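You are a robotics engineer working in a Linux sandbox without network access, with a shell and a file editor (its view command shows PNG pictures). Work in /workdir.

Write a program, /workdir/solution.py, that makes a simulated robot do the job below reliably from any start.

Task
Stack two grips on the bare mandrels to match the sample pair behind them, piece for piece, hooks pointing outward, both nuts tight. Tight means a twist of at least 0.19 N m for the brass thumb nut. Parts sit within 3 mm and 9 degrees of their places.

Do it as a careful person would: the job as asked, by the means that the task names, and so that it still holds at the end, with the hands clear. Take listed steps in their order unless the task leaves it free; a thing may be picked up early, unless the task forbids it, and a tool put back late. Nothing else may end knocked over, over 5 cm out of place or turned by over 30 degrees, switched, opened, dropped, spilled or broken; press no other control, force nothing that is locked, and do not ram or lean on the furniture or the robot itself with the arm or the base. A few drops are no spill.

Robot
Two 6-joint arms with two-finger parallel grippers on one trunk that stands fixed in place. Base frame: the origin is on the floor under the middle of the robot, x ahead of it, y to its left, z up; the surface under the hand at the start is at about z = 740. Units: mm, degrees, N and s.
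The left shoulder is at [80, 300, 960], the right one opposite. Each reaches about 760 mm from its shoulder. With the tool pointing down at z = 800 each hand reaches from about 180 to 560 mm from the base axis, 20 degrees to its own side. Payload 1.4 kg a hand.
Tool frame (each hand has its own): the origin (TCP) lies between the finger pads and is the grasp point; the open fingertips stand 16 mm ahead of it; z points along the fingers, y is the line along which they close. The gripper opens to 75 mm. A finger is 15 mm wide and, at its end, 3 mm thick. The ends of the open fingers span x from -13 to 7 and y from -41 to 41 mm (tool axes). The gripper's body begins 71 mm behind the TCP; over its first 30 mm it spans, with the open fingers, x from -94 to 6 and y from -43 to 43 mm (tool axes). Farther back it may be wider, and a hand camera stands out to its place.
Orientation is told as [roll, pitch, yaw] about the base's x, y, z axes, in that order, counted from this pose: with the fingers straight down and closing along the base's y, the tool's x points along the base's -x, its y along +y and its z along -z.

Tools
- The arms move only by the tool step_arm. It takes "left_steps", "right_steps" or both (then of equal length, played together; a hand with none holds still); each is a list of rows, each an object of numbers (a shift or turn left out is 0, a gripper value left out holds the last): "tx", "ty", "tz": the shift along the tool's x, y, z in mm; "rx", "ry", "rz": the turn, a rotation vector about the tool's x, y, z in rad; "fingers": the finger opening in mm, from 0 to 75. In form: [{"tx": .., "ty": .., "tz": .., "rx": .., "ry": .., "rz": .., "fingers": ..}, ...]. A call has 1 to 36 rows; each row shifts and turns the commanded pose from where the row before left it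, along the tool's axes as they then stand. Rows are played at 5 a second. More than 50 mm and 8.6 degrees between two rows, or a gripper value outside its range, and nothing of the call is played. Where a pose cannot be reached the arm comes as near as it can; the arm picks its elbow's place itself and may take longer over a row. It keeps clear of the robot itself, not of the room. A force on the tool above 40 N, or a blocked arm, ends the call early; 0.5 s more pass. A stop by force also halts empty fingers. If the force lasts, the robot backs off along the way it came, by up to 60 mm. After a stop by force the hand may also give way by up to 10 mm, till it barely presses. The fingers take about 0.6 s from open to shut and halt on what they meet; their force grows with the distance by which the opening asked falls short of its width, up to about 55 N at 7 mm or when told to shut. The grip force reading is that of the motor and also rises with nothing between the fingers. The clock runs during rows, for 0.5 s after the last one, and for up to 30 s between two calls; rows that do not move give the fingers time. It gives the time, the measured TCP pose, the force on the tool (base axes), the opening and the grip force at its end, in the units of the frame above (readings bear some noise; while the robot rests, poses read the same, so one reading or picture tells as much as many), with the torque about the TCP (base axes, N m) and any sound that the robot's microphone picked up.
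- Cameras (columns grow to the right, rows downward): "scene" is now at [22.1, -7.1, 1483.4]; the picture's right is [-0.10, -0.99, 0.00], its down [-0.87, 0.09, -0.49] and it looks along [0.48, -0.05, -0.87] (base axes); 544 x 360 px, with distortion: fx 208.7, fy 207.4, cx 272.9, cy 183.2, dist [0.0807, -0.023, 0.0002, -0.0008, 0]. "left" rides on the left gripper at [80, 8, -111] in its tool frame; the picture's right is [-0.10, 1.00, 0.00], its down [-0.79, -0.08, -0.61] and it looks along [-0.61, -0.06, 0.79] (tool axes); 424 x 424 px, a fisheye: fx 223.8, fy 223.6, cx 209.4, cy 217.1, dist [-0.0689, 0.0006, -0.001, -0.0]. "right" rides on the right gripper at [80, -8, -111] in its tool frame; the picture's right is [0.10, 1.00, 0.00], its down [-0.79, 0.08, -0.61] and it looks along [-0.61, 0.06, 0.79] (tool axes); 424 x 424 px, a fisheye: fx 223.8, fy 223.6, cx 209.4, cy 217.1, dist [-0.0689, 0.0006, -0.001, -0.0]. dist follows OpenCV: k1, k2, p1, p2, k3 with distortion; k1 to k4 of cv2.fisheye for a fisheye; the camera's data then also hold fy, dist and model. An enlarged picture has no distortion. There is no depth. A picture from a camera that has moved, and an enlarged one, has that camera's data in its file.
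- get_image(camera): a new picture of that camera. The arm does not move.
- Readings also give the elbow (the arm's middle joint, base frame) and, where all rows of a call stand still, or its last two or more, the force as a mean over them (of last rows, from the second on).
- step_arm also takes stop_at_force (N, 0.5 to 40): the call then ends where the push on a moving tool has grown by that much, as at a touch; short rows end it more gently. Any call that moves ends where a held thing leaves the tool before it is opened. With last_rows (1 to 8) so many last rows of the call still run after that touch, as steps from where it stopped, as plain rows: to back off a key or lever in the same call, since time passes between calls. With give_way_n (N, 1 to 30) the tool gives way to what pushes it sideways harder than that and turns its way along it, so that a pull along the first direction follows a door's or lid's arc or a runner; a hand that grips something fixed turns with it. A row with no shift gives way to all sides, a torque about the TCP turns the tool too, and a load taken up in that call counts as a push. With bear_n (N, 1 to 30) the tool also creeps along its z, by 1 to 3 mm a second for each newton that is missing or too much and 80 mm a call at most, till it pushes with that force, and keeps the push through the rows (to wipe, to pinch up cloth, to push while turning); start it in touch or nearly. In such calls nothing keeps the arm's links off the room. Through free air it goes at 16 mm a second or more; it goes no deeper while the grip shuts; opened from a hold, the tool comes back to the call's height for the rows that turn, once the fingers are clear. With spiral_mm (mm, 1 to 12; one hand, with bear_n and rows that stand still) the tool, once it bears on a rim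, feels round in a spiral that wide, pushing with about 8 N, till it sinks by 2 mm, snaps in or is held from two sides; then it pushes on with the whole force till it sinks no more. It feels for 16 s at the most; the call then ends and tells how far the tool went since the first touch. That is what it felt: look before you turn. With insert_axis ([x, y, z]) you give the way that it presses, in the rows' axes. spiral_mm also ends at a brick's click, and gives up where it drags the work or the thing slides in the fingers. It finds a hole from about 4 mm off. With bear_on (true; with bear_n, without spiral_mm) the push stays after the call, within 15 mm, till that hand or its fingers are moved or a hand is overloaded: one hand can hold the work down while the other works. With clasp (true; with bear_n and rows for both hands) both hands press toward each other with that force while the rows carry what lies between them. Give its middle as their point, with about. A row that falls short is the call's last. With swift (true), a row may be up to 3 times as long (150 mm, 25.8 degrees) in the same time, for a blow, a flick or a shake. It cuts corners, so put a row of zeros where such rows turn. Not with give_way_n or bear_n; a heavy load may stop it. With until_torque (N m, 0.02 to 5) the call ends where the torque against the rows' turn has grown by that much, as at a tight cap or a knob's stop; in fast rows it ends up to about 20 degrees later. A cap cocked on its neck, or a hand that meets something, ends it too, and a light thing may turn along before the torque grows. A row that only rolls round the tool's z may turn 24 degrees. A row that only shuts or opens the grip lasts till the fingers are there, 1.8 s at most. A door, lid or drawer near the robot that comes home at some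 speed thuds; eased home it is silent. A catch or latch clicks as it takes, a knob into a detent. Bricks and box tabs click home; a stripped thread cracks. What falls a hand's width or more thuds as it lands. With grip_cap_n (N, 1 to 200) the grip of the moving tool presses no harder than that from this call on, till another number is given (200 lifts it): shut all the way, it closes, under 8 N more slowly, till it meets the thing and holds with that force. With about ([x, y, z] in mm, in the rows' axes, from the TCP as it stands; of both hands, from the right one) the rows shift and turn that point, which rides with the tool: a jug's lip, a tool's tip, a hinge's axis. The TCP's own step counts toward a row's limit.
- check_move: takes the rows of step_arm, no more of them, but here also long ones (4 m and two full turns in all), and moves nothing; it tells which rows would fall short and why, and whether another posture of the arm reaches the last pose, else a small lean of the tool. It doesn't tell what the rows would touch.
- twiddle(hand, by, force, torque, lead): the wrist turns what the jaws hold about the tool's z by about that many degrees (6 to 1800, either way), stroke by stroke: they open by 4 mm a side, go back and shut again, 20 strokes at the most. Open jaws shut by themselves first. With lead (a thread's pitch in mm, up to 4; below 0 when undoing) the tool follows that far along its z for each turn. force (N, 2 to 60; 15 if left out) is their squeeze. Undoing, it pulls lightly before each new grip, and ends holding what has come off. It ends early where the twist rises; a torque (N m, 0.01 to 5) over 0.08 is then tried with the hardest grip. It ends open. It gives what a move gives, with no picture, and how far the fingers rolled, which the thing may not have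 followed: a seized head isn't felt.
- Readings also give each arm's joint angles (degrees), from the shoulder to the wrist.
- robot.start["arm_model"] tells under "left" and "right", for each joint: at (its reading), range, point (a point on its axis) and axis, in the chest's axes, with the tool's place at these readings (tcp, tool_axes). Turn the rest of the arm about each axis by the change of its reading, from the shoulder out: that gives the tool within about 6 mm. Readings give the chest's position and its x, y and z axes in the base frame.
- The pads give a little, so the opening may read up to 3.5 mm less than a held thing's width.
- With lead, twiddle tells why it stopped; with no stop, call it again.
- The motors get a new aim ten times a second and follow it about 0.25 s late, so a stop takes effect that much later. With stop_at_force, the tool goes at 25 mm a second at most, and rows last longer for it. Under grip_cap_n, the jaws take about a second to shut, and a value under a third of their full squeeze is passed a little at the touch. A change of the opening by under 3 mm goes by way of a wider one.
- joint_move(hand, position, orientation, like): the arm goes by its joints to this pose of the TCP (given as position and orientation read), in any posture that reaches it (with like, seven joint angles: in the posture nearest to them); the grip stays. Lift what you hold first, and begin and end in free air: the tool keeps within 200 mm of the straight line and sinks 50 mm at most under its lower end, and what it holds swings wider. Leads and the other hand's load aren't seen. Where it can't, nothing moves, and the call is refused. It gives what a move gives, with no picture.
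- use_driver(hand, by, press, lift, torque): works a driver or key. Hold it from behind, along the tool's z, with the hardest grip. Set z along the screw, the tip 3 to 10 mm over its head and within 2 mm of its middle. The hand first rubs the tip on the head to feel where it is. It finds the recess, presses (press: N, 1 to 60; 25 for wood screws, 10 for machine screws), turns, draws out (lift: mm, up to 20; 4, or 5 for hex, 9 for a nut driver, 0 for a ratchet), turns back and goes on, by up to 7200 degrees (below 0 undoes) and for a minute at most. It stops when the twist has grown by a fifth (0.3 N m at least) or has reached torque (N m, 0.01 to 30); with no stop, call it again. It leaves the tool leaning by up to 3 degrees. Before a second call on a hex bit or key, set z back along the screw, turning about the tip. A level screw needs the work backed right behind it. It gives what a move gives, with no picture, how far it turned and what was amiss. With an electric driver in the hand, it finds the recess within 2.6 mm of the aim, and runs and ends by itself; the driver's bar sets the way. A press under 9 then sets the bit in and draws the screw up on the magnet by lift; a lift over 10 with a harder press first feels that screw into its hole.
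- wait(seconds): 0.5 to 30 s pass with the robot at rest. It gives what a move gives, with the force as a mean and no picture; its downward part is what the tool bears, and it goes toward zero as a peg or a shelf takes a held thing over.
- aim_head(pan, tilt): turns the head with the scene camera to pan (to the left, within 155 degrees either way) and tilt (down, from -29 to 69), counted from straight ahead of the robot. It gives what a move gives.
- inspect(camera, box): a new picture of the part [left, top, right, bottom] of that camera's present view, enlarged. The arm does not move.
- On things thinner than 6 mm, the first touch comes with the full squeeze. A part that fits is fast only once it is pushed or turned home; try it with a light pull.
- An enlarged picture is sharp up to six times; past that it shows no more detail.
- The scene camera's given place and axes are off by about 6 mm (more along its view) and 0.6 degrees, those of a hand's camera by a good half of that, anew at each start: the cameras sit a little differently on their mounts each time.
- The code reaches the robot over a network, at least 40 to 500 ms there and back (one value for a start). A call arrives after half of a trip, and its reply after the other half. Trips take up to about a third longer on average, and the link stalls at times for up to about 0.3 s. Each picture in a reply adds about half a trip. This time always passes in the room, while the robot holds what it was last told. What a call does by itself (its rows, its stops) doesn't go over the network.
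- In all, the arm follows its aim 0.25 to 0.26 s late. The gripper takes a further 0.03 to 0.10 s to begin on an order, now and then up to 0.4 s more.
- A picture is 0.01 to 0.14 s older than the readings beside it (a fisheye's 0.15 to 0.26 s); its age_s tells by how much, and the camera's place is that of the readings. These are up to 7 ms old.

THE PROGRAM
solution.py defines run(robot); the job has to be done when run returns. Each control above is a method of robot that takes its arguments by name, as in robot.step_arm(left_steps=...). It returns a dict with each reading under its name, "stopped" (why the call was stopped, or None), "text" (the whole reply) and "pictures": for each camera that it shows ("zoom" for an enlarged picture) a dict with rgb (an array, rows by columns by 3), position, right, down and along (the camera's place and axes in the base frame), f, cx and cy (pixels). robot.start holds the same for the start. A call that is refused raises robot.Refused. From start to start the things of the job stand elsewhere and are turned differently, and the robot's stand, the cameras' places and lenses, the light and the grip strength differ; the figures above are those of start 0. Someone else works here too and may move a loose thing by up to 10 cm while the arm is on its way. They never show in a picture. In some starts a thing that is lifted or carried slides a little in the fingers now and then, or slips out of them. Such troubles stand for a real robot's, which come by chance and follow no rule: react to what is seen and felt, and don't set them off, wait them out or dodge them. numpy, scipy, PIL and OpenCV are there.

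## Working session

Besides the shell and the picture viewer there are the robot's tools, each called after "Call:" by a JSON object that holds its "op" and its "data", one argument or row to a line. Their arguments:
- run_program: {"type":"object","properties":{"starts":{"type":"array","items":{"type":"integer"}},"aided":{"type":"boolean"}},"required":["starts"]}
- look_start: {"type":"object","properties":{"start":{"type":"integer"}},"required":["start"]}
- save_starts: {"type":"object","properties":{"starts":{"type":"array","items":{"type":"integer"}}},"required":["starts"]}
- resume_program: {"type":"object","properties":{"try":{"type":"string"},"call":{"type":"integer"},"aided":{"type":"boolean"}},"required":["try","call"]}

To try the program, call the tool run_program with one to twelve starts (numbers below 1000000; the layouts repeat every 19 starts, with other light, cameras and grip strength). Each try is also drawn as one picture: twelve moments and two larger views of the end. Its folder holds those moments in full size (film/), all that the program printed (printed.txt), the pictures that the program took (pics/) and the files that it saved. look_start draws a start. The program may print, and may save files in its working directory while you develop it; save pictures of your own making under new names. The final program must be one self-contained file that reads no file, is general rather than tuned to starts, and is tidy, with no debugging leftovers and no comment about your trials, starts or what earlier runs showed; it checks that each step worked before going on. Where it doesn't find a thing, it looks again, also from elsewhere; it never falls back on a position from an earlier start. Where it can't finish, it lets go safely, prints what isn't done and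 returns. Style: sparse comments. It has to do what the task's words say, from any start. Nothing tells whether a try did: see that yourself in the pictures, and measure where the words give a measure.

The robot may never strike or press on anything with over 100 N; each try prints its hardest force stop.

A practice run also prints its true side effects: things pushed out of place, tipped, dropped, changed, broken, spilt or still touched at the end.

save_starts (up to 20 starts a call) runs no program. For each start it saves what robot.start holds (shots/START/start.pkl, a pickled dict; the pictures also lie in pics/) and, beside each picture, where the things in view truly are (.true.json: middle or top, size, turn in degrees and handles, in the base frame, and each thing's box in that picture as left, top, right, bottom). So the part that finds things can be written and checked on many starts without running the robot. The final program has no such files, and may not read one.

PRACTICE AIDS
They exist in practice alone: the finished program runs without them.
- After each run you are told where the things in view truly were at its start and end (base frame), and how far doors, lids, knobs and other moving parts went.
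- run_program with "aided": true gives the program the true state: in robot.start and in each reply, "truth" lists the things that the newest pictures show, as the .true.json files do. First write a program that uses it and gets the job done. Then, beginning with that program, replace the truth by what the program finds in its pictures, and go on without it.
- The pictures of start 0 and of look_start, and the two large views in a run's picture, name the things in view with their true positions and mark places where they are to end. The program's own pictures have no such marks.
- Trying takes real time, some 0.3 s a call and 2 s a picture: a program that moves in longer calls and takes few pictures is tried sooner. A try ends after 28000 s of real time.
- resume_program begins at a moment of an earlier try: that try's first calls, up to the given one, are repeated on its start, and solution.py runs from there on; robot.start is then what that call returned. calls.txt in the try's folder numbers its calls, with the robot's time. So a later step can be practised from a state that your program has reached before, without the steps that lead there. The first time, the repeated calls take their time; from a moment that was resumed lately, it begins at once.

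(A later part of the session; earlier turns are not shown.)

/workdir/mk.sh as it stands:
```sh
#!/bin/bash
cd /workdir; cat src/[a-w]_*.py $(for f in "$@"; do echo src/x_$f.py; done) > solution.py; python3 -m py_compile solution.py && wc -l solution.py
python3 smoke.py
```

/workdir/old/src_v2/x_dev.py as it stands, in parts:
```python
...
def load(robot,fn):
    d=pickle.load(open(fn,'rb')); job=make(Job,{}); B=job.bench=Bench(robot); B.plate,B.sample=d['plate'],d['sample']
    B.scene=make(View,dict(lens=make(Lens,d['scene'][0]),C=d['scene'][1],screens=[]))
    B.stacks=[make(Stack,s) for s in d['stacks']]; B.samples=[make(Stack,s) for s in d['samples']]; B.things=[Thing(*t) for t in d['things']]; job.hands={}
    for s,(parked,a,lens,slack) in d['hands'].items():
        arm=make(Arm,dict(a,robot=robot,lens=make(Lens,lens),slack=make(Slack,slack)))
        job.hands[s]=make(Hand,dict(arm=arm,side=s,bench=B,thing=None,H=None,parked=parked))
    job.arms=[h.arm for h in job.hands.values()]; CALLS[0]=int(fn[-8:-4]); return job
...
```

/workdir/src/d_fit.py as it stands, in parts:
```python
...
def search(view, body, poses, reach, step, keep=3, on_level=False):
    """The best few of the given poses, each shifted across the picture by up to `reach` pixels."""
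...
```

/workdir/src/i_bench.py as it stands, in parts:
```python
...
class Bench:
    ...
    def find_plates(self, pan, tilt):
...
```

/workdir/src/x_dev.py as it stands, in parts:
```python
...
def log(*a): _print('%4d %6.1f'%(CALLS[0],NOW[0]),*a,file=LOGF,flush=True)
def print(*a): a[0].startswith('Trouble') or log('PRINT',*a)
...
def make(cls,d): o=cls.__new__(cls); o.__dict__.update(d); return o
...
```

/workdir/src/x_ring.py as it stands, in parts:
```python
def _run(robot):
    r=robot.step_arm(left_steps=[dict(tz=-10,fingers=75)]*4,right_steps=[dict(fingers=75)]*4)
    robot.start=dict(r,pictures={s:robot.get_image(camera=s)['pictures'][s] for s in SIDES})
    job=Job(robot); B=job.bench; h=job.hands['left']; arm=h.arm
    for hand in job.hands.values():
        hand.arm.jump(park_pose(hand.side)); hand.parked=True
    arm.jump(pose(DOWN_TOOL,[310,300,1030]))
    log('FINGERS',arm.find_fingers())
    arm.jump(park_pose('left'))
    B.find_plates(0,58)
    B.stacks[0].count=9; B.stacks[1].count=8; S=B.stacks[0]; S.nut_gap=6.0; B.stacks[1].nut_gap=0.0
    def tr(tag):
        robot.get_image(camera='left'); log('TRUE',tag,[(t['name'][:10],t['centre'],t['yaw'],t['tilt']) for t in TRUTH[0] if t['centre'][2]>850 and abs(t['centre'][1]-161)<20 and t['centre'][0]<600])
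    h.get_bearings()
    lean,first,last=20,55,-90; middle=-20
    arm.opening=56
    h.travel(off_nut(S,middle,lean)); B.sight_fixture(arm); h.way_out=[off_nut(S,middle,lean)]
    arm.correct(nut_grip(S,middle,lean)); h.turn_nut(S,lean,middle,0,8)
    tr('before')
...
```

```bash
cd /workdir; f=$(ls runs/050_start111/k*_step.pkl | tail -1); echo $f; python3 - <<E
import re
s=open('src/x_ring.py').read()
s=s.replace("    B.find_plates(0,58)\n","    st=pickle.load(open('/workdir/$f','rb'))['bench']; B.plate,B.sample=st['plate'],st['sample']; B.stacks=[make(Stack,d) for d in st['stacks']]; B.samples=[make(Stack,d) for d in st['samples']]\n")
open('src/x_ring.py','w').write(s)
E
./mk.sh run dev go ring; cat src/i_bench.py
```

```text
runs/050_start111/k0758_step.pkl
2460 solution.py
undefined: set()
unknown attrs: set()
smoke ok
   0    0.0 /tmp/smoke



# ------------------------------------------------------------------- the job

TOUCH, GRIP = 6.0, 25.0
NUT_WIDTH, NUT_OPENING = 23.5, 42.0
TIGHT = 0.38        # N m as read: the twist asked for, the joints' friction and a margin


class Trouble(Exception):
    pass


def park_pose(side):
    return round_about(side, 100 * SIDES[side], 320, 980, 10)


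class Bench:
    """What is known of the things on the bench, and the looking that tells it."""

    def __init__(self, robot):
        self.robot = robot
        self.plate = self.sample = self.scene = None
        self.stacks, self.samples, self.things, self.let_downs = [], [], [], []

    def fixed(self, without=None, finished=False):
        """The fixture and the sample with all that is or will be on them, but for one mandrel."""
        items = [(body, self.plate @ T) for body, T in fixture_members()[1:]] + [(PLATE, self.sample)]
        items += [piece for stack in self.stacks + self.samples for piece in stack.pieces(finished)]
        return [(body, T) for body, T in items if not without or np.linalg.norm((T - without.foot)[:2, 3]) > 5]

    def loose(self, without=None):
        return [(t.body, t.T) for t in self.things if t is not without]

    def room(self, thing=None, stack=None, finished=False):
        return Room(self.fixed(stack, finished) + self.loose(thing))

    def wanted(self):
        return [kind for stack in self.stacks for kind in stack.wanted]

    def missing(self):
        return collections.Counter(self.wanted()) - collections.Counter(t.kind for t in self.things)

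    def lacks(self, stack):
        return any(kind in self.missing() for kind in stack.wanted[:1])

    def forget(self, thing):
        self.things.remove(thing)
        self.let_downs.append(thing)

    def close_up(self, point, focal):
        lens = self.scene.lens
        half = np.array([lens.w, lens.h]) / 2 * lens.fx / focal
        middle = np.clip(self.scene.pixels(np.array(point, float)), half, [lens.w, lens.h] - half)
        box = np.r_[middle - half, middle + half].astype(int).tolist()
        return View(picture(self.robot, "scene", box))

    def find_plates(self, pan, tilt):
        self.robot.aim_head(pan=pan, tilt=tilt)
        self.scene = View(picture(self.robot, "scene"))
        rough = find_labels(self.scene)
        if rough is None:
            return False
        plate = fit_plate(self.close_up(apply(rough[0], [-10, 0, 60]), 1300), fixture_members(), rough[:1])
        if plate is None:
            return False
        view = self.close_up(apply(rough[1], [-10, 0, 65]), 1400)
        sample = fit_plate(view, fixture_members()[:2], [rough[1], plate @ at(x=(inv(plate) @ rough[1])[0, 3])])
        if sample is None:
            return False
        readings = {side: read_stack(view, sample @ at(y=s * MANDREL_Y)) for side, s in SIDES.items()}
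        self.plate, self.sample = plate, sample
        self.samples = [Stack(sample, side, kinds, len(kinds)) for side, (kinds, _) in readings.items()]
        self.stacks = [Stack(plate, side, kinds) for side, (kinds, _) in readings.items()]
        return all(cost < 7 for _, cost in readings.values())

    def doubted(self, sightings, least):
        """The sightings on the bench that keep the least merit when marked down where a part was sought in vain."""
        for guess in itertools.chain(*sightings):
            sought = [t.kind for t in self.let_downs if t.near(guess, 20)]
            guess.merit -= 10 * len(sought) + 6 * (guess.kind in sought)
        ranked = (sorted(guesses, key=lambda t: -t.merit) for guesses in sightings)
        return [g for g in ranked if g[0].merit > least and abs(g[0].middle[1] - self.plate[1, 3]) < BENCH_HALF]

    def survey(self, fallen):
        """Find the loose parts anew with the head's camera, but for those that are hidden; give back its views."""
        fixed, known = self.fixed(), self.things
        scene = self.scene.behind(fixed, 4)
        hidden = [t for t in known if scene.visible(apply(inv(scene.C) @ t.T, t.body.points)).mean() < 0.8]
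        views = [self.close_up([x, self.plate[1, 3] + y, TABLE_Z + 10], 900)
                 for x in (375, 650) for y in (-390, 0, 390)]
        sightings = self.doubted([g for view in views for g in find_things(view, fixed, KINDS, fallen)], 20)
        self.things = sort_out(sightings + [[Thing(t.kind, t.T, 100)] for t in hidden], self.wanted())
        for k, thing in enumerate(self.things):
            thing.sure = not fallen
            same = (t for t in known if t.kind == thing.kind and t.upright == thing.upright and t.near(thing, 10))
            self.things[k] = next(same, thing)
        return views

    def look_for_missing(self, views):
        """Go through the views till all parts are plainly seen; failing that, try the mandrels, then weak signs."""
        found, gains = [], collections.Counter()
        for view in views if self.missing() else ():
            found += self.doubted(find_things(view, self.fixed() + self.loose(), list(self.missing()), True, True), 8)
            if self.take_up(found, 24):
                return
            gains.update({s: self.next_piece_gain(view, s) for s in self.stacks if self.lacks(s)})
        for stack, gain in gains.most_common():
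            stack.count += int(gain > 10 and self.lacks(stack))
        self.take_up(found, 8)

    def take_up(self, sightings, least):
        for guess in sorted(itertools.chain(*sightings), key=lambda t: -t.merit):
            known = any(guess.near(t, 26 if t.tint == guess.tint else 12) for t in self.things)
            if guess.merit > least and guess.kind in self.missing() and not known:
                self.things.append(guess)
        return not self.missing()

    def with_pieces(self, *more):
        """The fixture and what is on its mandrels as one body."""
        pieces = [piece for stack in self.stacks for piece in stack.pieces()] + list(more)
        return Group(fixture_members() + [(body, inv(self.plate) @ T) for body, T in pieces])

    def sight_fixture(self, arm, close=None, held=()):
        """Correct an arm's idea of its own pose from a look at the fixture."""
        body = self.with_pieces()
        views = [v.behind(self.loose() + list(held), 2) for v in (arm.wide(), close) if v]

        def fit_from(T, sigma, widths):
            rough = refine(views[:1], body, T, sigma, widths)
            return refine(views, body, rough.T, (4, 4, 4, 1, 1, 1), (4, 3, 2, 1.5, 1, 1))

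        fit = fit_from(self.plate, (4, 4, 4, 1, 1, 1), (4, 3, 2, 1.5, 1))
        if fit.score < 0.46 or arm.slack.spread(arm.read, inv(arm.T) @ self.plate)[:3].max() > 4:
            for T in search(views[0], body, [self.plate @ at(yaw=a) for a in (-6, -3, 0, 3, 6)], 36, 2, 4):
                fit = max(fit, fit_from(T, (15, 15, 15, 4, 4, 4), (6, 5, 4, 3, 2, 1)), key=lambda f: f.merit)
        if fit.score > 0.3:
            arm.learn(fit, self.plate, (0.1, 0.1, 0.1, 0.03, 0.03, 0.03))
        return fit.score > 0.3

    def sight_thing(self, arm, thing, reach):
        """Bring a thing's pose, and the arm's idea of its own, up to date from the hand's camera."""
        spread, first_look = arm.slack.spread(arm.read, inv(arm.T) @ at(*thing.middle)), reach > 8
        view = arm.zoom(thing.middle, 32 + reach).behind(self.fixed() + self.loose(thing))
        turns = [thing.T[2, :3] * a for a in (-12, -6, 6, 12) if thing.kind != NUT or not thing.upright]
        tilt = 1 if thing.upright else 6
        fit = locate(view, thing.body, thing.T, (8, 8, 3, tilt, tilt, 10 if turns else 0.1), reach, turns)[0]
        if first_look and (fit.score < 0.4 or not thing.sure or not thing.upright):
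            fit = self.any_rest(view, thing, fit)
            tint = face_tint(view, thing.shape, fit.T)
            if fit.score < 0.33 and misfit(tint, TINTS[thing.tint], view.shade) > 9:
                return False
        if fit.score < 0.29:
            return False
        before, thing.sure = thing.T, True
        if alike(fit.T, thing.lay(fit.T, self.fixed()).T, 4 + 3 * spread[2], 4):
            miss = np.linalg.norm((fit.T - before)[:2, 3])
            loose = 4 if first_look and tilt == 1 and miss < 2.5 * math.hypot(4, spread[:2].max()) else 100
            known = shifted(thing.T, (before - thing.T)[:3, 3] * [1, 1, 0] * (loose == 4))
            level = (0.2, 0.1, 0.1) if thing.upright else (1, 100, 100)
            thing.lay(arm.learn(fit, known, (loose, loose, *level, 100)), self.fixed())
        return True

    def any_rest(self, view, thing, fit):
        """The given fit, or a clearly better one of the thing standing or lying anyhow."""
        small = view.shrunk(min(1.4 / view.scale(thing.middle), 1))
        for fallen in (False, True):
            rough = fits_near(small, small.pixels(thing.middle), thing.shape, self.fixed(), fallen)
            for start in sorted(rough, key=lambda f: -f.merit)[:3]:
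                T = start.T @ at(yaw=yaw_of(inv(start.T) @ thing.T) if thing.kind == NUT else 0)
                other = refine([view], thing.body, T, (8, 8, 3, 6, 6, 10) if fallen else (8, 8, 3, 1, 1, 10))
                if other.merit > max(fit.merit, 0) * (1.2 if fallen and tilt_of(fit.T) < 9 else 1.05):
                    fit = other
        return fit

    def next_piece_gain(self, view, stack):
        """How much better a view is explained with a stack's next piece on its mandrel than without."""
        views, sigma = [view.behind(self.loose())], (2.5, 2.5, 2.5, 0.3, 0.3, 0.3)
        groups = self.with_pieces(stack.piece(stack.count)), self.with_pieces()
        starts = [self.plate] + [refine(views, group, self.plate, sigma, (6, 4, 3)).T for group in groups]
        on, off = (max(refine(views, group, T, sigma, (3, 2, 1.3, 1), self.plate).merit for T in starts)
                   for group in groups)
        return on - off

    def looks_right(self, stack):
        view = self.close_up(apply(self.plate, [-10, 0, 65]), 1400)
        return read_stack(view, self.plate @ at(y=SIDES[stack.side] * MANDREL_Y))[0] == stack.kinds
```

Call:
{"op": "resume_program", "data": {
  "try": "050_start111",
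  "call": 758,
  "aided": true
}}

```text
start 111: the program ran to its end; ended at 1495 s after 164 calls; force stops 0; side effects: none; picture: runs/053_start111/film.png
truly, at the start (base frame, mm): brass ferrule middle [542.0, 451.0, 748.0], turned -128.0 degrees; black horn ring middle [417.0, 194.0, 744.0], turned 139.0 degrees; white bone ring middle [618.0, 24.0, 744.0], turned 108.0 degrees; dark grip block middle [388.0, -39.0, 760.0], turned 38.0 degrees; white bone ring middle [602.0, -265.0, 744.0], turned 146.0 degrees; black horn ring middle [400.0, 285.0, 744.0], turned -35.0 degrees; dark hooked pommel middle [376.0, 553.0, 756.0], turned 178.0 degrees; brass end ring middle [493.0, -148.0, 744.0], turned -161.0 degrees; steel ferrule middle [413.0, 106.0, 748.0], turned 108.0 degrees; red resin ring middle [512.0, -68.0, 744.0], turned -101.0 degrees; pale grip block middle [334.0, 355.0, 754.0], turned 143.0 degrees; black horn ring middle [346.0, 104.0, 744.0], turned 44.0 degrees; pale grip block middle [546.0, 283.0, 754.0], turned -173.0 degrees; red resin ring middle [307.0, -91.0, 744.0], turned -39.0 degrees; pale hooked pommel middle [489.0, 360.0, 756.0], turned -89.0 degrees; brass thumb nut middle [382.0, -282.0, 746.0], turned -97.0 degrees
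truly, at the end (base frame, mm): brass ferrule middle [495.0, 160.0, 764.0], turned 90.0 degrees; black horn ring middle [495.0, 160.0, 839.0], turned 88.0 degrees; white bone ring middle [495.0, 160.0, 832.0], turned 90.0 degrees; dark grip block middle [495.0, 160.0, 808.0], turned -90.0 degrees; white bone ring middle [495.0, 160.0, 784.0], turned -90.0 degrees; black horn ring middle [495.0, 160.0, 776.0], turned -89.0 degrees; dark hooked pommel middle [495.0, 172.0, 859.0], turned 89.0 degrees; brass end ring middle [495.0, 161.0, 879.0], turned -92.0 degrees; steel ferrule middle [495.0, 40.0, 764.0], turned 90.0 degrees; red resin ring middle [495.0, 40.0, 776.0], turned -91.0 degrees; pale grip block middle [495.0, 40.0, 830.0], turned 89.0 degrees; black horn ring middle [495.0, 40.0, 812.0], turned 90.0 degrees; pale grip block middle [495.0, 40.0, 794.0], turned 90.0 degrees; red resin ring middle [495.0, 40.0, 848.0], turned -90.0 degrees; pale hooked pommel middle [495.0, 27.0, 868.0], turned -91.0 degrees; brass thumb nut middle [495.0, 40.0, 890.0], turned -136.0 degrees
```

```bash
cd /workdir; cat runs/053_start111/log.txt | grep -v -E "corr|play l (19|21|1) .* w 4[12]" | cut -c1-250 | sed 's/ Q .*//' | head -170
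```

```text
   0    0.0 /workdir/runs/053_start111
   7 1272.6 FINGERS True
  10 1281.0       play l 23 T [340.2 175.8 986.2] lag [2.5 0.7 1.2] [-0.1  0.   0.1] F [-1.6  2.3 -1.5] Mz -0.01 w 74.6
  11 1281.0    fixture True 0.54 (first 0.54 n5) off [ 1.9  6.  -5.4  1.1  0.6  2.3] ['d0001']
  12 1288.5       play l 12 T [451.5 217.  962. ] lag [-1.1 -0.7  2. ] [ 0.2 -0.4  0.5] F [-1.9  1.1  0.3] Mz 0.03 w 74.6
  13 1288.5    fixture True 0.53 (first 0.53 n1) off [-2.3 -0.  -1.4  1.   0.8  0.8] ['d0002']
  14 1294.1       play l 19 T [382.5  59.8 961.4] lag [ 0.2 -1.2  1.3] [-0.3 -0.  -0.4] F [-0.2  1.8 -1. ] Mz -0.02 w 74.6
  15 1294.1    fixture True 0.57 (first 0.57 n1) off [2.6 0.1 5.  0.2 0.1 0.2] ['d0003']
  16 1298.2       play l 12 T [456.5 178.2 923.4] lag [ 0.  -0.7 -0.8] [0.5 0.4 0.2] F [-2.6 -0.6 -1.3] Mz 0.09 w 56.0
  17 1298.2    fixture True 0.58 (first 0.58 n1) off [ 1.7  0.6 -0.4  0.1  0.   0.2] ['d0004']
  18 1301.3       play l 7 T [489.  167.3 911.1] lag [-0.4 -0.4  0.7] [ 0.2 -0.4  0.2] F [-3.4 -0.1 -1. ] Mz 0.02 w 56.0
  19 1302.6       play l 3 T [489.7 167.  912.7] lag [0.5 1.6 0.5] [-0.5 -0.1  0.1] F [-8.   3.6 -1.4] Mz -0.09 w 56.0
  20 1302.6 TRUE before [('dark hooke', [495.0, 172.0, 859.0], 90.0, 0), ('brass end ', [495.0, 161.0, 879.0], -90.0, 0)]
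  21 1303.9       play l 3 T [489.1 165.4 894.9] lag [1.  1.2 2.9] [-0.4 -0.2 -0. ] F [0.7 0.6 0.6] Mz -0.05 w 56.0
  22 1305.5       play l 1 T [489.2 165.1 894.8] lag [1.1 1.  2.9] [-0.1 -0.1 -0.1] F [-2.   1.3  1.2] Mz 0.03 w 34.4
  23 1305.5 TRUE gripped [('dark hooke', [495.0, 172.0, 860.0], 90.0, 0), ('brass end ', [495.0, 161.0, 880.0], -90.0, 0)]
  25 1306.7       play l 1 T [490.1 165.9 895.3] lag [ 1.   0.1 -0.4] [ 0.2 -0.1  0.3] F [ 7.3 -3.   0.8] Mz 0.09 w 34.4
  26 1306.7 TRUE turned -5 [('dark hooke', [495.0, 172.0, 860.0], 90.0, 0), ('brass end ', [495.0, 160.0, 880.0], -94.0, 0)]
  27 1307.7       play l 1 T [490.1 166.4 894.8] lag [ 0.9  0.2 -0.9] [0.3 0.1 0.4] F [ 0.5 -0.7  0.7] Mz 0.10 w 34.4
  28 1307.7 TRUE turned -10 [('dark hooke', [495.0, 172.0, 860.0], 90.0, 0), ('brass end ', [495.0, 160.0, 880.0], -99.0, 0)]
  29 1308.7       play l 1 T [490.3 166.8 895. ] lag [ 1.   0.3 -0.8] [0.1 0.2 1.2] F [ 0.9 -0.7  1.8] Mz 0.20 w 34.4
  30 1308.7 TRUE turned -15 [('dark hooke', [495.0, 172.0, 860.0], 90.0, 0), ('brass end ', [495.0, 160.0, 880.0], -104.0, 0)]
  31 1309.7       play l 1 T [489.8 165.5 896. ] lag [ 0.5 -1.4  0.2] [-0.2  0.1  1.6] F [ 7.3 -4.3  1.1] Mz 0.32 w 34.4
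  32 1309.7 TRUE turned -20 [('dark hooke', [495.0, 172.0, 860.0], 90.0, 0), ('brass end ', [495.0, 160.0, 880.0], -108.0, 1)]
  33 1310.7       play l 1 T [489.9 165.8 896.7] lag [ 0.5 -1.4  0.9] [-0.2 -0.   2.1] F [ 7.1 -3.6  1.6] Mz 0.36 w 34.4
  34 1310.7 TRUE turned -25 [('dark hooke', [495.0, 172.0, 860.0], 90.0, 0), ('brass end ', [495.0, 160.0, 881.0], -112.0, 0)]
  35 1312.1       play l 3 T [489.4 166.5 896.6] lag [0.1 0.4 0.8] [-0.4  0.  -0.3] F [-1.7  0.9 -0.5] Mz -0.04 w 34.4
  36 1312.1 TRUE turned -10 [('dark hooke', [495.0, 172.0, 860.0], 90.0, 0), ('brass end ', [495.0, 162.0, 881.0], -100.0, 1)]
  37 1313.3       play l 2 T [488.7 165.2 895.8] lag [-0.5 -0.3  0.1] [-0.3  0.1 -0.3] F [-8.8  3.  -2.7] Mz 0.01 w 34.4
  38 1313.3 TRUE turned 0 [('dark hooke', [495.0, 172.0, 860.0], 90.0, 0), ('brass end ', [495.0, 162.0, 880.0], -90.0, 1)]
  39 1314.5       play l 2 T [489.4 164.7 896.3] lag [0.2 0.  0.5] [-0.2  0.1 -0.4] F [ 2. -1.  0.] Mz -0.04 w 34.4
  40 1314.5 TRUE turned 10 [('dark hooke', [495.0, 172.0, 860.0], 90.0, 0), ('brass end ', [495.0, 161.0, 881.0], -80.0, 1)]
  41 1315.4       play l 1 T [489.2 164.2 895.8] lag [-0.1 -0.1  0. ] [-0.2 -0.  -0.7] F [-2.2  1.   0.9] Mz -0.13 w 34.4
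  42 1315.4 TRUE turned 15 [('dark hooke', [495.0, 172.0, 860.0], 90.0, 0), ('brass end ', [495.0, 161.0, 881.0], -75.0, 1)]
  43 1316.4       play l 1 T [489.4 163.9 896.5] lag [ 0.1 -0.1  0.7] [ 0.1  0.3 -1.2] F [-2.3  2.4  0.7] Mz -0.21 w 34.4
  44 1316.4 TRUE turned 20 [('dark hooke', [495.0, 172.0, 860.0], 90.0, 0), ('brass end ', [495.0, 161.0, 881.0], -71.0, 0)]
  45 1317.4       play l 1 T [489.5 163.8 897.1] lag [-0.1  0.2  1.3] [-0.2  0.2 -1.8] F [ 2.8 -1.   5.4] Mz -0.24 w 34.4
  46 1317.4 TRUE turned 25 [('dark hooke', [495.0, 172.0, 860.0], 90.0, 0), ('brass end ', [495.0, 161.0, 882.0], -67.0, 1)]
  47 1318.8       play l 3 T [490.1 165.  896.3] lag [0.9 0.4 0.5] [ 0.2 -0.2  0.1] F [ 5.9 -4.8  0.8] Mz 0.11 w 34.4
  48 1318.8 TRUE turned 10 [('dark hooke', [495.0, 172.0, 860.0], 90.0, 0), ('brass end ', [495.0, 160.0, 880.0], -80.0, 0)]
  49 1320.0       play l 2 T [489.6 165.1 895.4] lag [ 0.5 -0.3 -0.4] [ 0.3 -0.1  0. ] F [ 5.5 -2.1  1.9] Mz 0.10 w 34.4
  50 1320.0 TRUE turned 0 [('dark hooke', [495.0, 172.0, 860.0], 90.0, 0), ('brass end ', [495.0, 160.0, 880.0], -90.0, 0)]
  51 1321.1       play l 1 T [489.6 165.2 895. ] lag [ 0.5 -0.2 -0.8] [0.2 0.  0.1] F [-0.8 -0.4 -0.3] Mz 0.02 w 56.6
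  52 1321.1 TRUE open [('dark hooke', [495.0, 172.0, 859.0], 90.0, 0), ('brass end ', [495.0, 160.0, 879.0], -90.0, 0)]
  53 1322.5       play l 3 T [489.2 165.1 911.8] lag [-0.3 -0.2 -4.4] [0.6 0.3 0. ] F [-3.8  1.3 -2.5] Mz 0.02 w 56.6
  54 1323.7       play l 3 T [489.1 165.2 911.9] lag [-0.2 -1.8 -0.3] [0.2 0.3 0.2] F [ 2.  -0.4  0.7] Mz 0.04 w 56.6
  55 1325.6       play l 6 T [455.5 178.7 921.4] lag [-0.9 -0.2 -2.7] [0.4 0.5 0.3] F [ 3.3 -1.4  0.4] Mz 0.02 w 56.6
  55 1325.6 SCREW left left (20, 55, -90)
  57 1326.4    fixture True 0.58 (first 0.58 n1) off [-0.2 -0.6  0.3  0.3 -0.1  0.2] ['d0005']
  58 1329.6       play l 7 T [488.6 167.7 911.6] lag [-1.1 -0.8  1.2] [-0.3 -0.3 -0.3] F [ 2.8 -0.7  1.7] Mz 0.07 w 42.6
  59 1332.2       play l 10 T [490.8 162.4 913.4] lag [-0.2  0.6  1.1] [-0.4 -0.1 -0. ] F [-5.6  2.3 -1.6] Mz -0.02 w 42.6
  60 1333.8       play l 1 T [490.8 162.4 914.2] lag [-0.1  0.6  2. ] [-0.1 -0.3 -0. ] F [ 3.2 -1.1  1.6] Mz 0.00 w 23.4
  61 1338.6       play l 21 T [494.2 169.2 913. ] lag [ 0.7 -0.6  0.6] [-0.2  0.   0.1] F [-9.6  1.4 -0.6] Mz 0.06 w 23.4
  63 1344.1    stroke False gap 5.60
  64 1344.1 TRUE stroke [('dark hooke', [495.0, 172.0, 859.0], 90.0, 0), ('brass end ', [495.0, 160.0, 879.0], -90.0, 0)]
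  67 1347.7       play l 1 T [491.  163.5 912.5] lag [-0.2 -0.4 -0.5] [-0.3  0.1 -0.1] F [-2.5  0.6  0.4] Mz 0.01 w 23.8
  68 1352.5       play l 21 T [494.4 170.7 911.9] lag [1.  1.  0.1] [ 0.2 -0.2  0.1] F [ 7.3 -2.6  0.9] Mz -0.03 w 23.8
  70 1358.0    stroke False gap 5.19
  71 1358.0 TRUE stroke [('dark hooke', [495.0, 172.0, 859.0], 90.0, 0), ('brass end ', [495.0, 160.0, 879.0], -90.0, 0)]
  73 1360.6       play l 1 T [490.7 161.4 908.9] lag [0.3 0.2 1.4] [-0.3 -0.1 -0. ] F [4.1 0.2 3.9] Mz -0.02 w 23.6
  74 1365.5       play l 21 T [493.9 170.  908.6] lag [ 0.4  0.2 -2.9] [ 0.  -0.3  0.3] F [ 0.1 -1.1 -2.1] Mz 0.10 w 23.6
  76 1370.9    stroke False gap 4.79
  77 1370.9 TRUE stroke [('dark hooke', [495.0, 172.0, 859.0], 90.0, 0), ('brass end ', [495.0, 160.0, 879.0], -90.0, 0)]
  78 1372.6       play l 1 T [491.7 163.  911.9] lag [0.7 1.2 0.9] [-0.  -0.   0.2] F [0.8 1.2 0.3] Mz 0.01 w 23.7
  79 1377.4       play l 21 T [493.6 168.  910.7] lag [ 0.2 -1.7 -0.4] [-0.3 -0.4  0.3] F [-6.2  0.6  0.1] Mz 0.06 w 23.6
  81 1382.9    stroke False gap 4.39
  82 1382.9 TRUE stroke [('dark hooke', [495.0, 172.0, 859.0], 90.0, 0), ('brass end ', [495.0, 160.0, 879.0], -90.0, 0)]
  83 1384.7       play l 1 T [491.2 163.2 912.4] lag [0.2 1.4 1.8] [-0. -0. -0.] F [1.  0.9 0.5] Mz 0.00 w 24.2
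  84 1389.5       play l 21 T [494.4 168.7 911.6] lag [ 0.9 -1.1  0.9] [-0.2  0.   0.4] F [ 1.4 -1.6 -0.5] Mz 0.13 w 24.0
  86 1395.2    stroke False gap 3.99
  87 1395.2 TRUE stroke [('dark hooke', [495.0, 172.0, 859.0], 90.0, 0), ('brass end ', [495.0, 160.0, 879.0], -90.0, 0)]
  91 1399.4       play l 1 T [491.  163.2 906.9] lag [-1.3 -2.6 -0.8] [-0.3  0.2 -0.1] F [-1.6  0.8  0.4] Mz -0.03 w 23.7
  92 1404.2       play l 21 T [494.  170.1 906.2] lag [ 0.5  0.3 -4. ] [0.7 0.2 0.1] F [-7.   1.3 -0.1] Mz 0.07 w 23.8
  94 1410.5    stroke False gap 3.59
  95 1410.5 TRUE stroke [('dark hooke', [495.0, 172.0, 859.0], 90.0, 0), ('brass end ', [495.0, 160.0, 879.0], -90.0, 0)]
  96 1412.1       play l 1 T [490.9 162.2 909.1] lag [-0.1  0.3 -0.7] [ 0.   0.3 -0.1] F [-2.8  0.8  0.1] Mz 0.01 w 23.6
  97 1416.9       play l 21 T [494.6 169.7 908.9] lag [ 1.2 -0.  -0.9] [ 0.3 -0.2  0.1] F [ 8.7 -2.8  1.2] Mz 0.11 w 23.6
  99 1422.4    stroke False gap 3.18
 100 1422.4 TRUE stroke [('dark hooke', [495.0, 172.0, 859.0], 90.0, 0), ('brass end ', [495.0, 160.0, 879.0], -90.0, 0)]
 102 1425.1       play l 1 T [490.8 161.8 909.9] lag [ 0.5  1.3 -0. ] [0.2 0.3 0.2] F [ 2.  -0.1  0. ] Mz -0.01 w 23.4
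 103 1429.9       play l 21 T [494.  169.1 908.7] lag [ 0.5 -0.7 -0.7] [ 0.1 -0.  -0.1] F [-9.8  1.   0.5] Mz 0.07 w 23.4
 105 1435.5    stroke False gap 2.78
 106 1435.5 TRUE stroke [('dark hooke', [495.0, 172.0, 859.0], 90.0, 0), ('brass end ', [495.0, 160.0, 879.0], -90.0, 0)]
 111 1440.8    !! None stopped in row 1 (left hand): the held thing left the tool; the commanded pose is now the measured one
 111 1440.8       play l 1 T [489.9 160.9 920. ] lag [0. 0. 0.] [0. 0. 0.] F [ 7.  -4.6  1. ] Mz 0.05 w 0.0
 111 1440.8 TROUBLE the left arm stopped: stopped in row 1 (left hand): the held thing left the tool; the commanded pose is now the measured one
 112 1444.1       play l 13 T [455.2 176.7 922.3] lag [-0.7 -0.5 -1.9] [0.4 0.2 0.3] F [-0.3 -0.9 -0.8] Mz 0.07 w 41.5
 114 1445.9       play l 2 T [455.8 178.2 921.3] lag [-0.6 -0.6  0.3] [0.3 0.1 0.4] F [-0.1 -0.2  1. ] Mz 0.05 w 41.5
 115 1448.0       play l 7 T [489.  167.5 908.4] lag [-0.4 -0.4  1.3] [ 0.2 -0.3  0.4] F [-2.6 -0.2 -0.6] Mz 0.02 w 41.5
 116 1450.6       play l 10 T [492.3 163.3 910.9] lag [1.3 1.5 1.8] [-0.3 -0.2  0.1] F [ 3.8 -1.5 -0.1] Mz -0.04 w 41.5
 116 1450.6 GAP -1.5
 117 1451.6       play l 2 T [490.3 161.8 903.9] lag [0.1 1.3 3. ] [-0.5 -0.1  0.2] F [ 7.2 -4.2  2.2] Mz 0.02 w 41.5
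 118 1452.6       play l 1 T [490.1 161.3 902.9] lag [-0.1  0.8  2. ] [-0.3 -0.1 -0. ] F [ 1.2 -0.5  1.5] Mz -0.01 w 23.8
 119 1453.5       play l 1 T [489.9 161.9 903.3] lag [-0.7 -0.2 -1.5] [ 0.2 -0.1 -0. ] F [ 5.9 -3.1  1.9] Mz 0.09 w 23.8
 120 1454.3       play l 1 T [489.9 162.3 903. ] lag [-0.3 -0.1 -1.7] [ 0.3 -0.2  0.3] F [ 2.3 -0.2  0.6] Mz 0.08 w 23.8
 121 1455.1       play l 1 T [489.6 162.9 902.8] lag [-0.4  0.1 -1.9] [ 0.3 -0.1  0.7] F [-1.9  0.3 -1.1] Mz 0.06 w 23.8
 122 1456.1       play l 1 T [489.9 164.2 903.2] lag [ 0.1  1.1 -1.5] [ 0.2 -0.1  0.6] F [ 7.8 -4.5  1.6] Mz 0.11 w 23.8
 123 1456.9       play l 1 T [489.6 164.3 903.1] lag [ 0.   0.7 -1.6] [ 0.1 -0.2  0.3] F [ 6.4 -1.6  1.8] Mz 0.11 w 23.8
 124 1457.8       play l 1 T [489.6 165.  902.9] lag [ 0.2  1.  -1.9] [0.2 0.1 0.3] F [-2.9 -0.6 -1.7] Mz 0.10 w 23.8
 126 1460.4       play l 5 T [491.3 162.8 907.2] lag [0.3 0.9 0.9] [-0.2  0.  -0.2] F [-8.7  4.4 -3.3] Mz -0.07 w 41.9
 126 1460.4    TWIST False
 127 1460.4 TRUE withstands [('dark hooke', [495.0, 172.0, 859.0], 90.0, 0), ('brass end ', [495.0, 160.0, 879.0], -90.0, 0)]
 127 1460.4 GAP -3
 129 1462.4       play l 1 T [490.9 161.7 903. ] lag [0.2 0.6 3.6] [-0.3 -0.3 -0. ] F [1.7 0.3 2.4] Mz 0.01 w 23.7
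 130 1463.2       play l 1 T [490.8 162.8 902.3] lag [ 0.2  0.6 -1. ] [0.2 0.  0.3] F [-5.7  2.4 -1.7] Mz 0.08 w 23.7
 131 1464.0       play l 1 T [490.4 162.4 902.4] lag [ 0.2 -0.  -0.8] [ 0.4 -0.2  0.4] F [-0.2  0.  -0.3] Mz 0.07 w 23.7
 132 1465.0       play l 1 T [490.9 164.4 902.8] lag [ 1.   1.6 -0.4] [0.2 0.1 0.6] F [ 5.9 -2.8  0.9] Mz 0.12 w 23.7
 133 1466.0       play l 1 T [490.4 162.6 902.3] lag [ 0.7 -0.6 -0.9] [ 0.4 -0.1  0.3] F [ 1.5 -0.8  0.3] Mz 0.09 w 23.7
 134 1466.8       play l 1 T [490.7 164.2 902.6] lag [ 1.2  0.6 -0.6] [ 0.4 -0.3  0.3] F [ 5.4 -1.5  1.8] Mz 0.05 w 23.7
 135 1467.6       play l 1 T [490.6 164.5 902.9] lag [ 1.2  0.5 -0.4] [ 0.3 -0.1  0.3] F [ 9.5 -3.2  1.3] Mz 0.05 w 23.7
 137 1470.8       play l 5 T [491.6 162.2 908.1] lag [0.6 0.2 1.8] [-0.6 -0.3 -0.1] F [0.1 1.1 0.4] Mz -0.08 w 41.6
 137 1470.8    TWIST False
 138 1470.8 TRUE withstands [('dark hooke', [495.0, 172.0, 859.0], 90.0, 0), ('brass end ', [495.0, 160.0, 879.0], -90.0, 0)]
 138 1470.8 GAP -4.5
 139 1472.0       play l 2 T [490.4 162.4 900.3] lag [0.1 0.7 3.4] [-0.5 -0.1  0. ] F [0.8 0.8 0.4] Mz 0.00 w 41.6
 140 1473.0       play l 1 T [490.5 161.  902.2] lag [ 0.2 -0.7  5.3] [-0.4 -0.4  0.6] F [-5.1  2.9  0.1] Mz 0.05 w 23.9
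 141 1473.8       play l 1 T [491.1 162.4 902.5] lag [0.5 0.4 0.7] [-0.2 -0.1  1.7] F [ 1.1 -1.1  0.9] Mz 0.20 w 24.0
 142 1474.6       play l 1 T [490.9 162.2 902.4] lag [ 0.7 -0.2  0.6] [-0.2 -0.4  2.5] F [-1.6  0.8  0.2] Mz 0.31 w 24.3
 143 1475.4       play l 1 T [491.3 162.8 902.9] lag [1.4 0.1 1.1] [-0.7 -0.5  2.7] F [ 5.3 -2.6  3. ] Mz 0.50 w 24.7
 144 1476.3       play l 1 T [490.9 162.6 902.8] lag [ 1.3 -0.5  0.9] [-0.8 -0.7  3.4] F [ 4.  -2.5  2. ] Mz 0.61 w 24.6
 145 1477.1       play l 1 T [490.5 162.6 902.4] lag [ 1.  -0.9  0.7] [-0.9 -0.8  4.5] F [-4.9  1.5 -0.8] Mz 0.68 w 24.9
 146 1477.9       play l 1 T [489.8 163.  902.7] lag [ 0.6 -0.9  0.9] [-1.7 -0.4  4.4] F [-2.3 -0.1 -1.4] Mz 0.80 w 24.8
 148 1480.6       play l 4 T [490.4 163.  907.6] lag [-0.6  1.1  1.4] [-0.1 -0.1 -0.1] F [-4.   3.4 -1.2] Mz -0.03 w 42.2
 148 1480.6    TWIST True
 149 1480.6 TRUE withstands [('dark hooke', [496.0, 172.0, 860.0], 87.0, 0), ('brass end ', [495.0, 161.0, 880.0], -81.0, 0)]
 149 1480.6 GAP -6
 150 1481.8       play l 2 T [490.3 162.7 898.5] lag [0.1 1.6 2.8] [-0.3 -0.2  0. ] F [-2.1  2.2  0.4] Mz 0.00 w 42.2
 151 1482.8       play l 1 T [489.9 160.3 899.1] lag [-0.3 -0.8  3.4] [-0.5 -0.2  0.7] F [-3.2  1.   1.8] Mz 0.20 w 27.1
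 153 1484.9       play l 2 T [491.4 161.2 905. ] lag [-0.  -1.6 -1.9] [-0.3  0.1 -0.1] F [ 7.6 -3.6  1.5] Mz 0.06 w 42.0
 155 1487.2       play l 1 T [490.3 161.4 903.9] lag [-0.4 -0.6  3. ] [ 0.2 -0.4 -0.3] F [-3.3  1.4 -0.8] Mz 0.02 w 23.6
 156 1488.0       play l 1 T [490.3 162.1 904.2] lag [-0.3  0.1  1.4] [0.1 0.2 0.4] F [ 3.5 -1.7  2.8] Mz 0.09 w 23.6
 157 1489.0       play l 1 T [490.3 163.3 904.3] lag [0.  0.9 1.5] [0.2 0.1 0.7] F [ 7.6 -4.2  1.8] Mz 0.09 w 23.6
 158 1489.8       play l 1 T [489.  161.7 903.5] lag [-1.  -1.   0.8] [0.3 0.2 0.3] F [-5.6  2.3 -0.6] Mz 0.11 w 23.6
 159 1490.6       play l 1 T [489.  162.2 904. ] lag [-0.7 -0.9  1.2] [0.2 0.1 0.3] F [ 4.8 -3.4  2.3] Mz 0.08 w 23.6
 160 1491.4       play l 1 T [489.4 163.8 903.9] lag [-0.1  0.2  1.2] [ 0.3 -0.2  0.3] F [ 3.6 -1.7  2. ] Mz 0.06 w 23.6
 161 1492.4       play l 1 T [489.2 164.2 903.8] lag [-0.   0.2  1.1] [ 0.2 -0.2  0.7] F [ 2.7 -0.8  2.4] Mz 0.11 w 23.6
 163 1495.1       play l 5 T [490.3 161.6 907.3] lag [-0.7 -0.3  1.1] [-0.3 -0.  -0.2] F [-0.1  0.7  0.7] Mz -0.10 w 41.7
 163 1495.1    TWIST False
 164 1495.1 TRUE withstands [('dark hooke', [495.0, 172.0, 859.0], 89.0, 0), ('brass end ', [495.0, 161.0, 879.0], -92.0, 0)]
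 164 1495.1 END real 231 [(9, False), (8, True)]
```

```bash
cd /workdir; sed -n '/^ 10[4-9]/p;/^ 11[01]/p;/^  8[7-9]/p;/^  9[01]/p' runs/053_start111/log.txt | cut -c1-250; python3 - <<'E'
import glob,re,pickle,numpy as np
for d in sorted(glob.glob('runs/050_start*')):
    L=open(d+'/log.txt').read().split('\n')
    st=pickle.load(open(sorted(glob.glob(d+'/k*_step.pkl'))[-1],'rb'))['bench']
    dark=[s['side'] for s in st['stacks'] if len(s['kinds'])==9][0]
    on=False; zs=[]
    for l in L:
        if 'SCREW' in l:
            on=l.split()[4]==dark
            if on: head=l[12:]
        if 'STEP' in l: on=False
        m=re.search(r'play . (\d+) T \[([^\]]*)\].* w ([\d.]+)',l)
        if on and m and float(m[3])<30: zs.append((int(m[1]),float(m[2].split()[2])))
    print(d[-3:],head,'plate z %.1f'%st['plate'][2,3],'strokes',[z for n,z in zs if n>1][-6:],'min',min(z for n,z in zs),'last',[z for n,z in zs][-21::7])
E
```

```text
  87 1395.2 TRUE stroke [('dark hooke', [495.0, 172.0, 859.0], 90.0, 0), ('brass end ', [495.0, 160.0, 879.0], -90.0, 0)]
  88 1396.2       play l 1 T [490.4 159.6 911.4] lag [ 0.6 -0.5  3.1] [-0.1 -0.2  0.1] F [1.6 0.  1.4] Mz -0.06 w 41.7 Q 20.82 42.47 61.24 72.21 110.93 77.18 20.81 42.48 61.93 71.66 110.96 77.02
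  88 1396.2       corr [-0.6 -2.2  1.1]
  89 1397.0       play l 1 T [490.2 158.9 911.3] lag [-0.7 -2.9  3.6] [ 0.  -0.1 -0.3] F [ 8.2 -2.2  2. ] Mz -0.10 w 41.7 Q 20.73 42.52 61.15 72.27 110.42 77.19 20.33 42.51 61.96 71.49 110.36 77.05
  89 1397.0       corr [-0.8 -2.9  1.1]
  90 1398.0       play l 1 T [491.  163.2 909.6] lag [-1.3 -2.5  1.9] [-0.2  0.3 -0.1] F [ 8.1 -4.4  1. ] Mz 0.00 w 41.7 Q 20.29 42.61 61.39 72.19 110.68 77.24 20.06 42.48 62.08 71.39 111.00 77.08
  90 1398.0       corr [-0.   1.4 -0.6]
  91 1399.4       play l 1 T [491.  163.2 906.9] lag [-1.3 -2.6 -0.8] [-0.3  0.2 -0.1] F [-1.6  0.8  0.4] Mz -0.03 w 23.7 Q 20.29 42.51 62.18 71.40 110.66 77.21 20.06 42.48 62.08 71.39 111.00 77.08
 104 1430.9       play l 1 T [494.2 169.4 909.8] lag [ 0.7 -0.4  0.4] [ 0.2 -0.   0. ] F [-2.   0.5  0.1] Mz 0.00 w 41.7 Q 15.93 42.11 62.25 70.97 72.65 -70.66 15.84 41.88 62.74 70.73 72.45 -70.76
 105 1435.5       play l 19 T [492.4 164.4 911.7] lag [1.4 2.6 2.6] [-0.1  0.1  0.4] F [ 6.8 -3.2  1.7] Mz 0.00 w 41.7 Q 20.03 42.65 60.87 72.43 110.53 77.01 20.45 42.47 61.76 71.70 110.65 77.03
 105 1435.5    stroke False gap 2.78
 106 1435.5 TRUE stroke [('dark hooke', [495.0, 172.0, 859.0], 90.0, 0), ('brass end ', [495.0, 160.0, 879.0], -90.0, 0)]
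 107 1436.5       play l 1 T [490.1 160.4 909. ] lag [-0.4  0.8 -0.7] [-0.2  0.5  0.1] F [ 0.6  0.5 -0.5] Mz 0.01 w 41.7 Q 20.65 42.38 61.93 71.62 110.63 77.02 20.86 42.11 62.27 71.20 110.99 77.06
 107 1436.5       corr [-0.9 -1.5 -0. ]
 108 1437.4       play l 1 T [493.4 163.  909.6] lag [-0.9  0.4  2.2] [-0.   0.   0.2] F [-3.6  1.9  0.1] Mz -0.06 w 41.7 Q 20.32 42.62 61.41 71.63 110.98 77.27 20.33 42.82 61.57 71.16 110.98 77.07
 108 1437.4       corr [2.4 1.2 0.6]
 109 1438.3       play l 1 T [490.  160.8 906.7] lag [-1.9  1.2 -4.1] [0.5 0.6 0.2] F [ 4.4 -3.3  1.4] Mz 0.09 w 41.7 Q 20.60 42.38 62.44 71.21 110.65 77.29 20.56 42.08 62.03 71.13 110.33 77.06
 109 1438.3       corr [-0.9 -1.1 -2.3]
 110 1439.1       play l 1 T [491.  162.5 909.2] lag [-0.9  1.1 -4.6] [0.4 0.3 0.1] F [-2.9  0.5 -1.1] Mz -0.04 w 41.7 Q 20.35 42.32 61.97 71.60 110.62 77.19 20.32 42.09 61.33 71.99 110.30 77.06
 110 1439.1       corr [-0.   0.7  0.2]
 111 1440.8    !! None stopped in row 1 (left hand): the held thing left the tool; the commanded pose is now the measured one
 111 1440.8       play l 1 T [489.9 160.9 920. ] lag [0. 0. 0.] [0. 0. 0.] F [ 7.  -4.6  1. ] Mz 0.05 w 0.0 Q 20.40 41.22 61.41 72.42 110.13 76.95 20.40 41.22 61.41 72.42 110.13 76.95
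 111 1440.8 TROUBLE the left arm stopped: stopped in row 1 (left hand): the held thing left the tool; the commanded pose is now the measured one
102 SCREW left left (15, 55, -90) plate z 756.0 strokes [908.4, 906.1, 907.9, 907.5, 905.0, 905.2] min 905.0 last [907.9, 906.9, 908.2]
103 SCREW left left (30, 40, -100) plate z 756.0 strokes [905.0, 904.4, 906.2, 904.1, 903.1, 907.5] min 903.1 last [908.0, 908.2, 905.5]
104 SCREW left left (35, 30, -95) plate z 756.0 strokes [906.4, 908.6, 908.6, 906.1, 902.4, 906.4] min 902.4 last [905.0, 905.7, 907.6]
105 SCREW left left (25, 50, -95) plate z 756.0 strokes [908.3, 907.8, 908.2, 906.7, 905.9, 906.6] min 905.7 last [906.1, 908.0, 907.8]
106 SCREW left left (25, 40, -100) plate z 756.0 strokes [908.2, 908.4, 903.5, 904.2, 906.6, 908.3] min 903.5 last [908.9, 907.9, 906.7]
107 SCREW left left (25, 35, -90) plate z 756.0 strokes [908.9, 906.7, 907.8, 907.2, 905.6, 908.4] min 903.8 last [906.8, 904.0, 908.1]
108 SCREW left left (30, 35, -90) plate z 756.0 strokes [906.1, 907.7, 905.5, 905.6, 904.0, 906.7] min 904.0 last [905.4, 905.2, 907.7]
109 SCREW left left (25, 45, -90) plate z 756.0 strokes [907.2, 908.2, 908.3, 907.1, 904.7, 904.6] min 904.6 last [904.7, 907.2, 907.1]
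110 SCREW left left (35, 30, -95) plate z 756.0 strokes [905.3, 903.8, 903.5, 905.0, 903.4, 908.1] min 903.4 last [907.2, 905.0, 908.0]
111 SCREW left left (20, 55, -90) plate z 756.0 strokes [907.3, 907.0, 907.9, 902.8, 907.2, 904.0] min 902.8 last [905.6, 907.2, 904.6]
112 SCREW left left (15, 55, -95) plate z 756.0 strokes [909.4, 906.1, 907.5, 908.4, 905.5, 904.4] min 904.2 last [908.1, 908.5, 905.6]
113 SCREW left left (35, 25, -95) plate z 756.0 strokes [904.5, 903.5, 902.5, 904.3, 904.3, 906.0] min 902.5 last [904.3, 906.6, 906.2]
```

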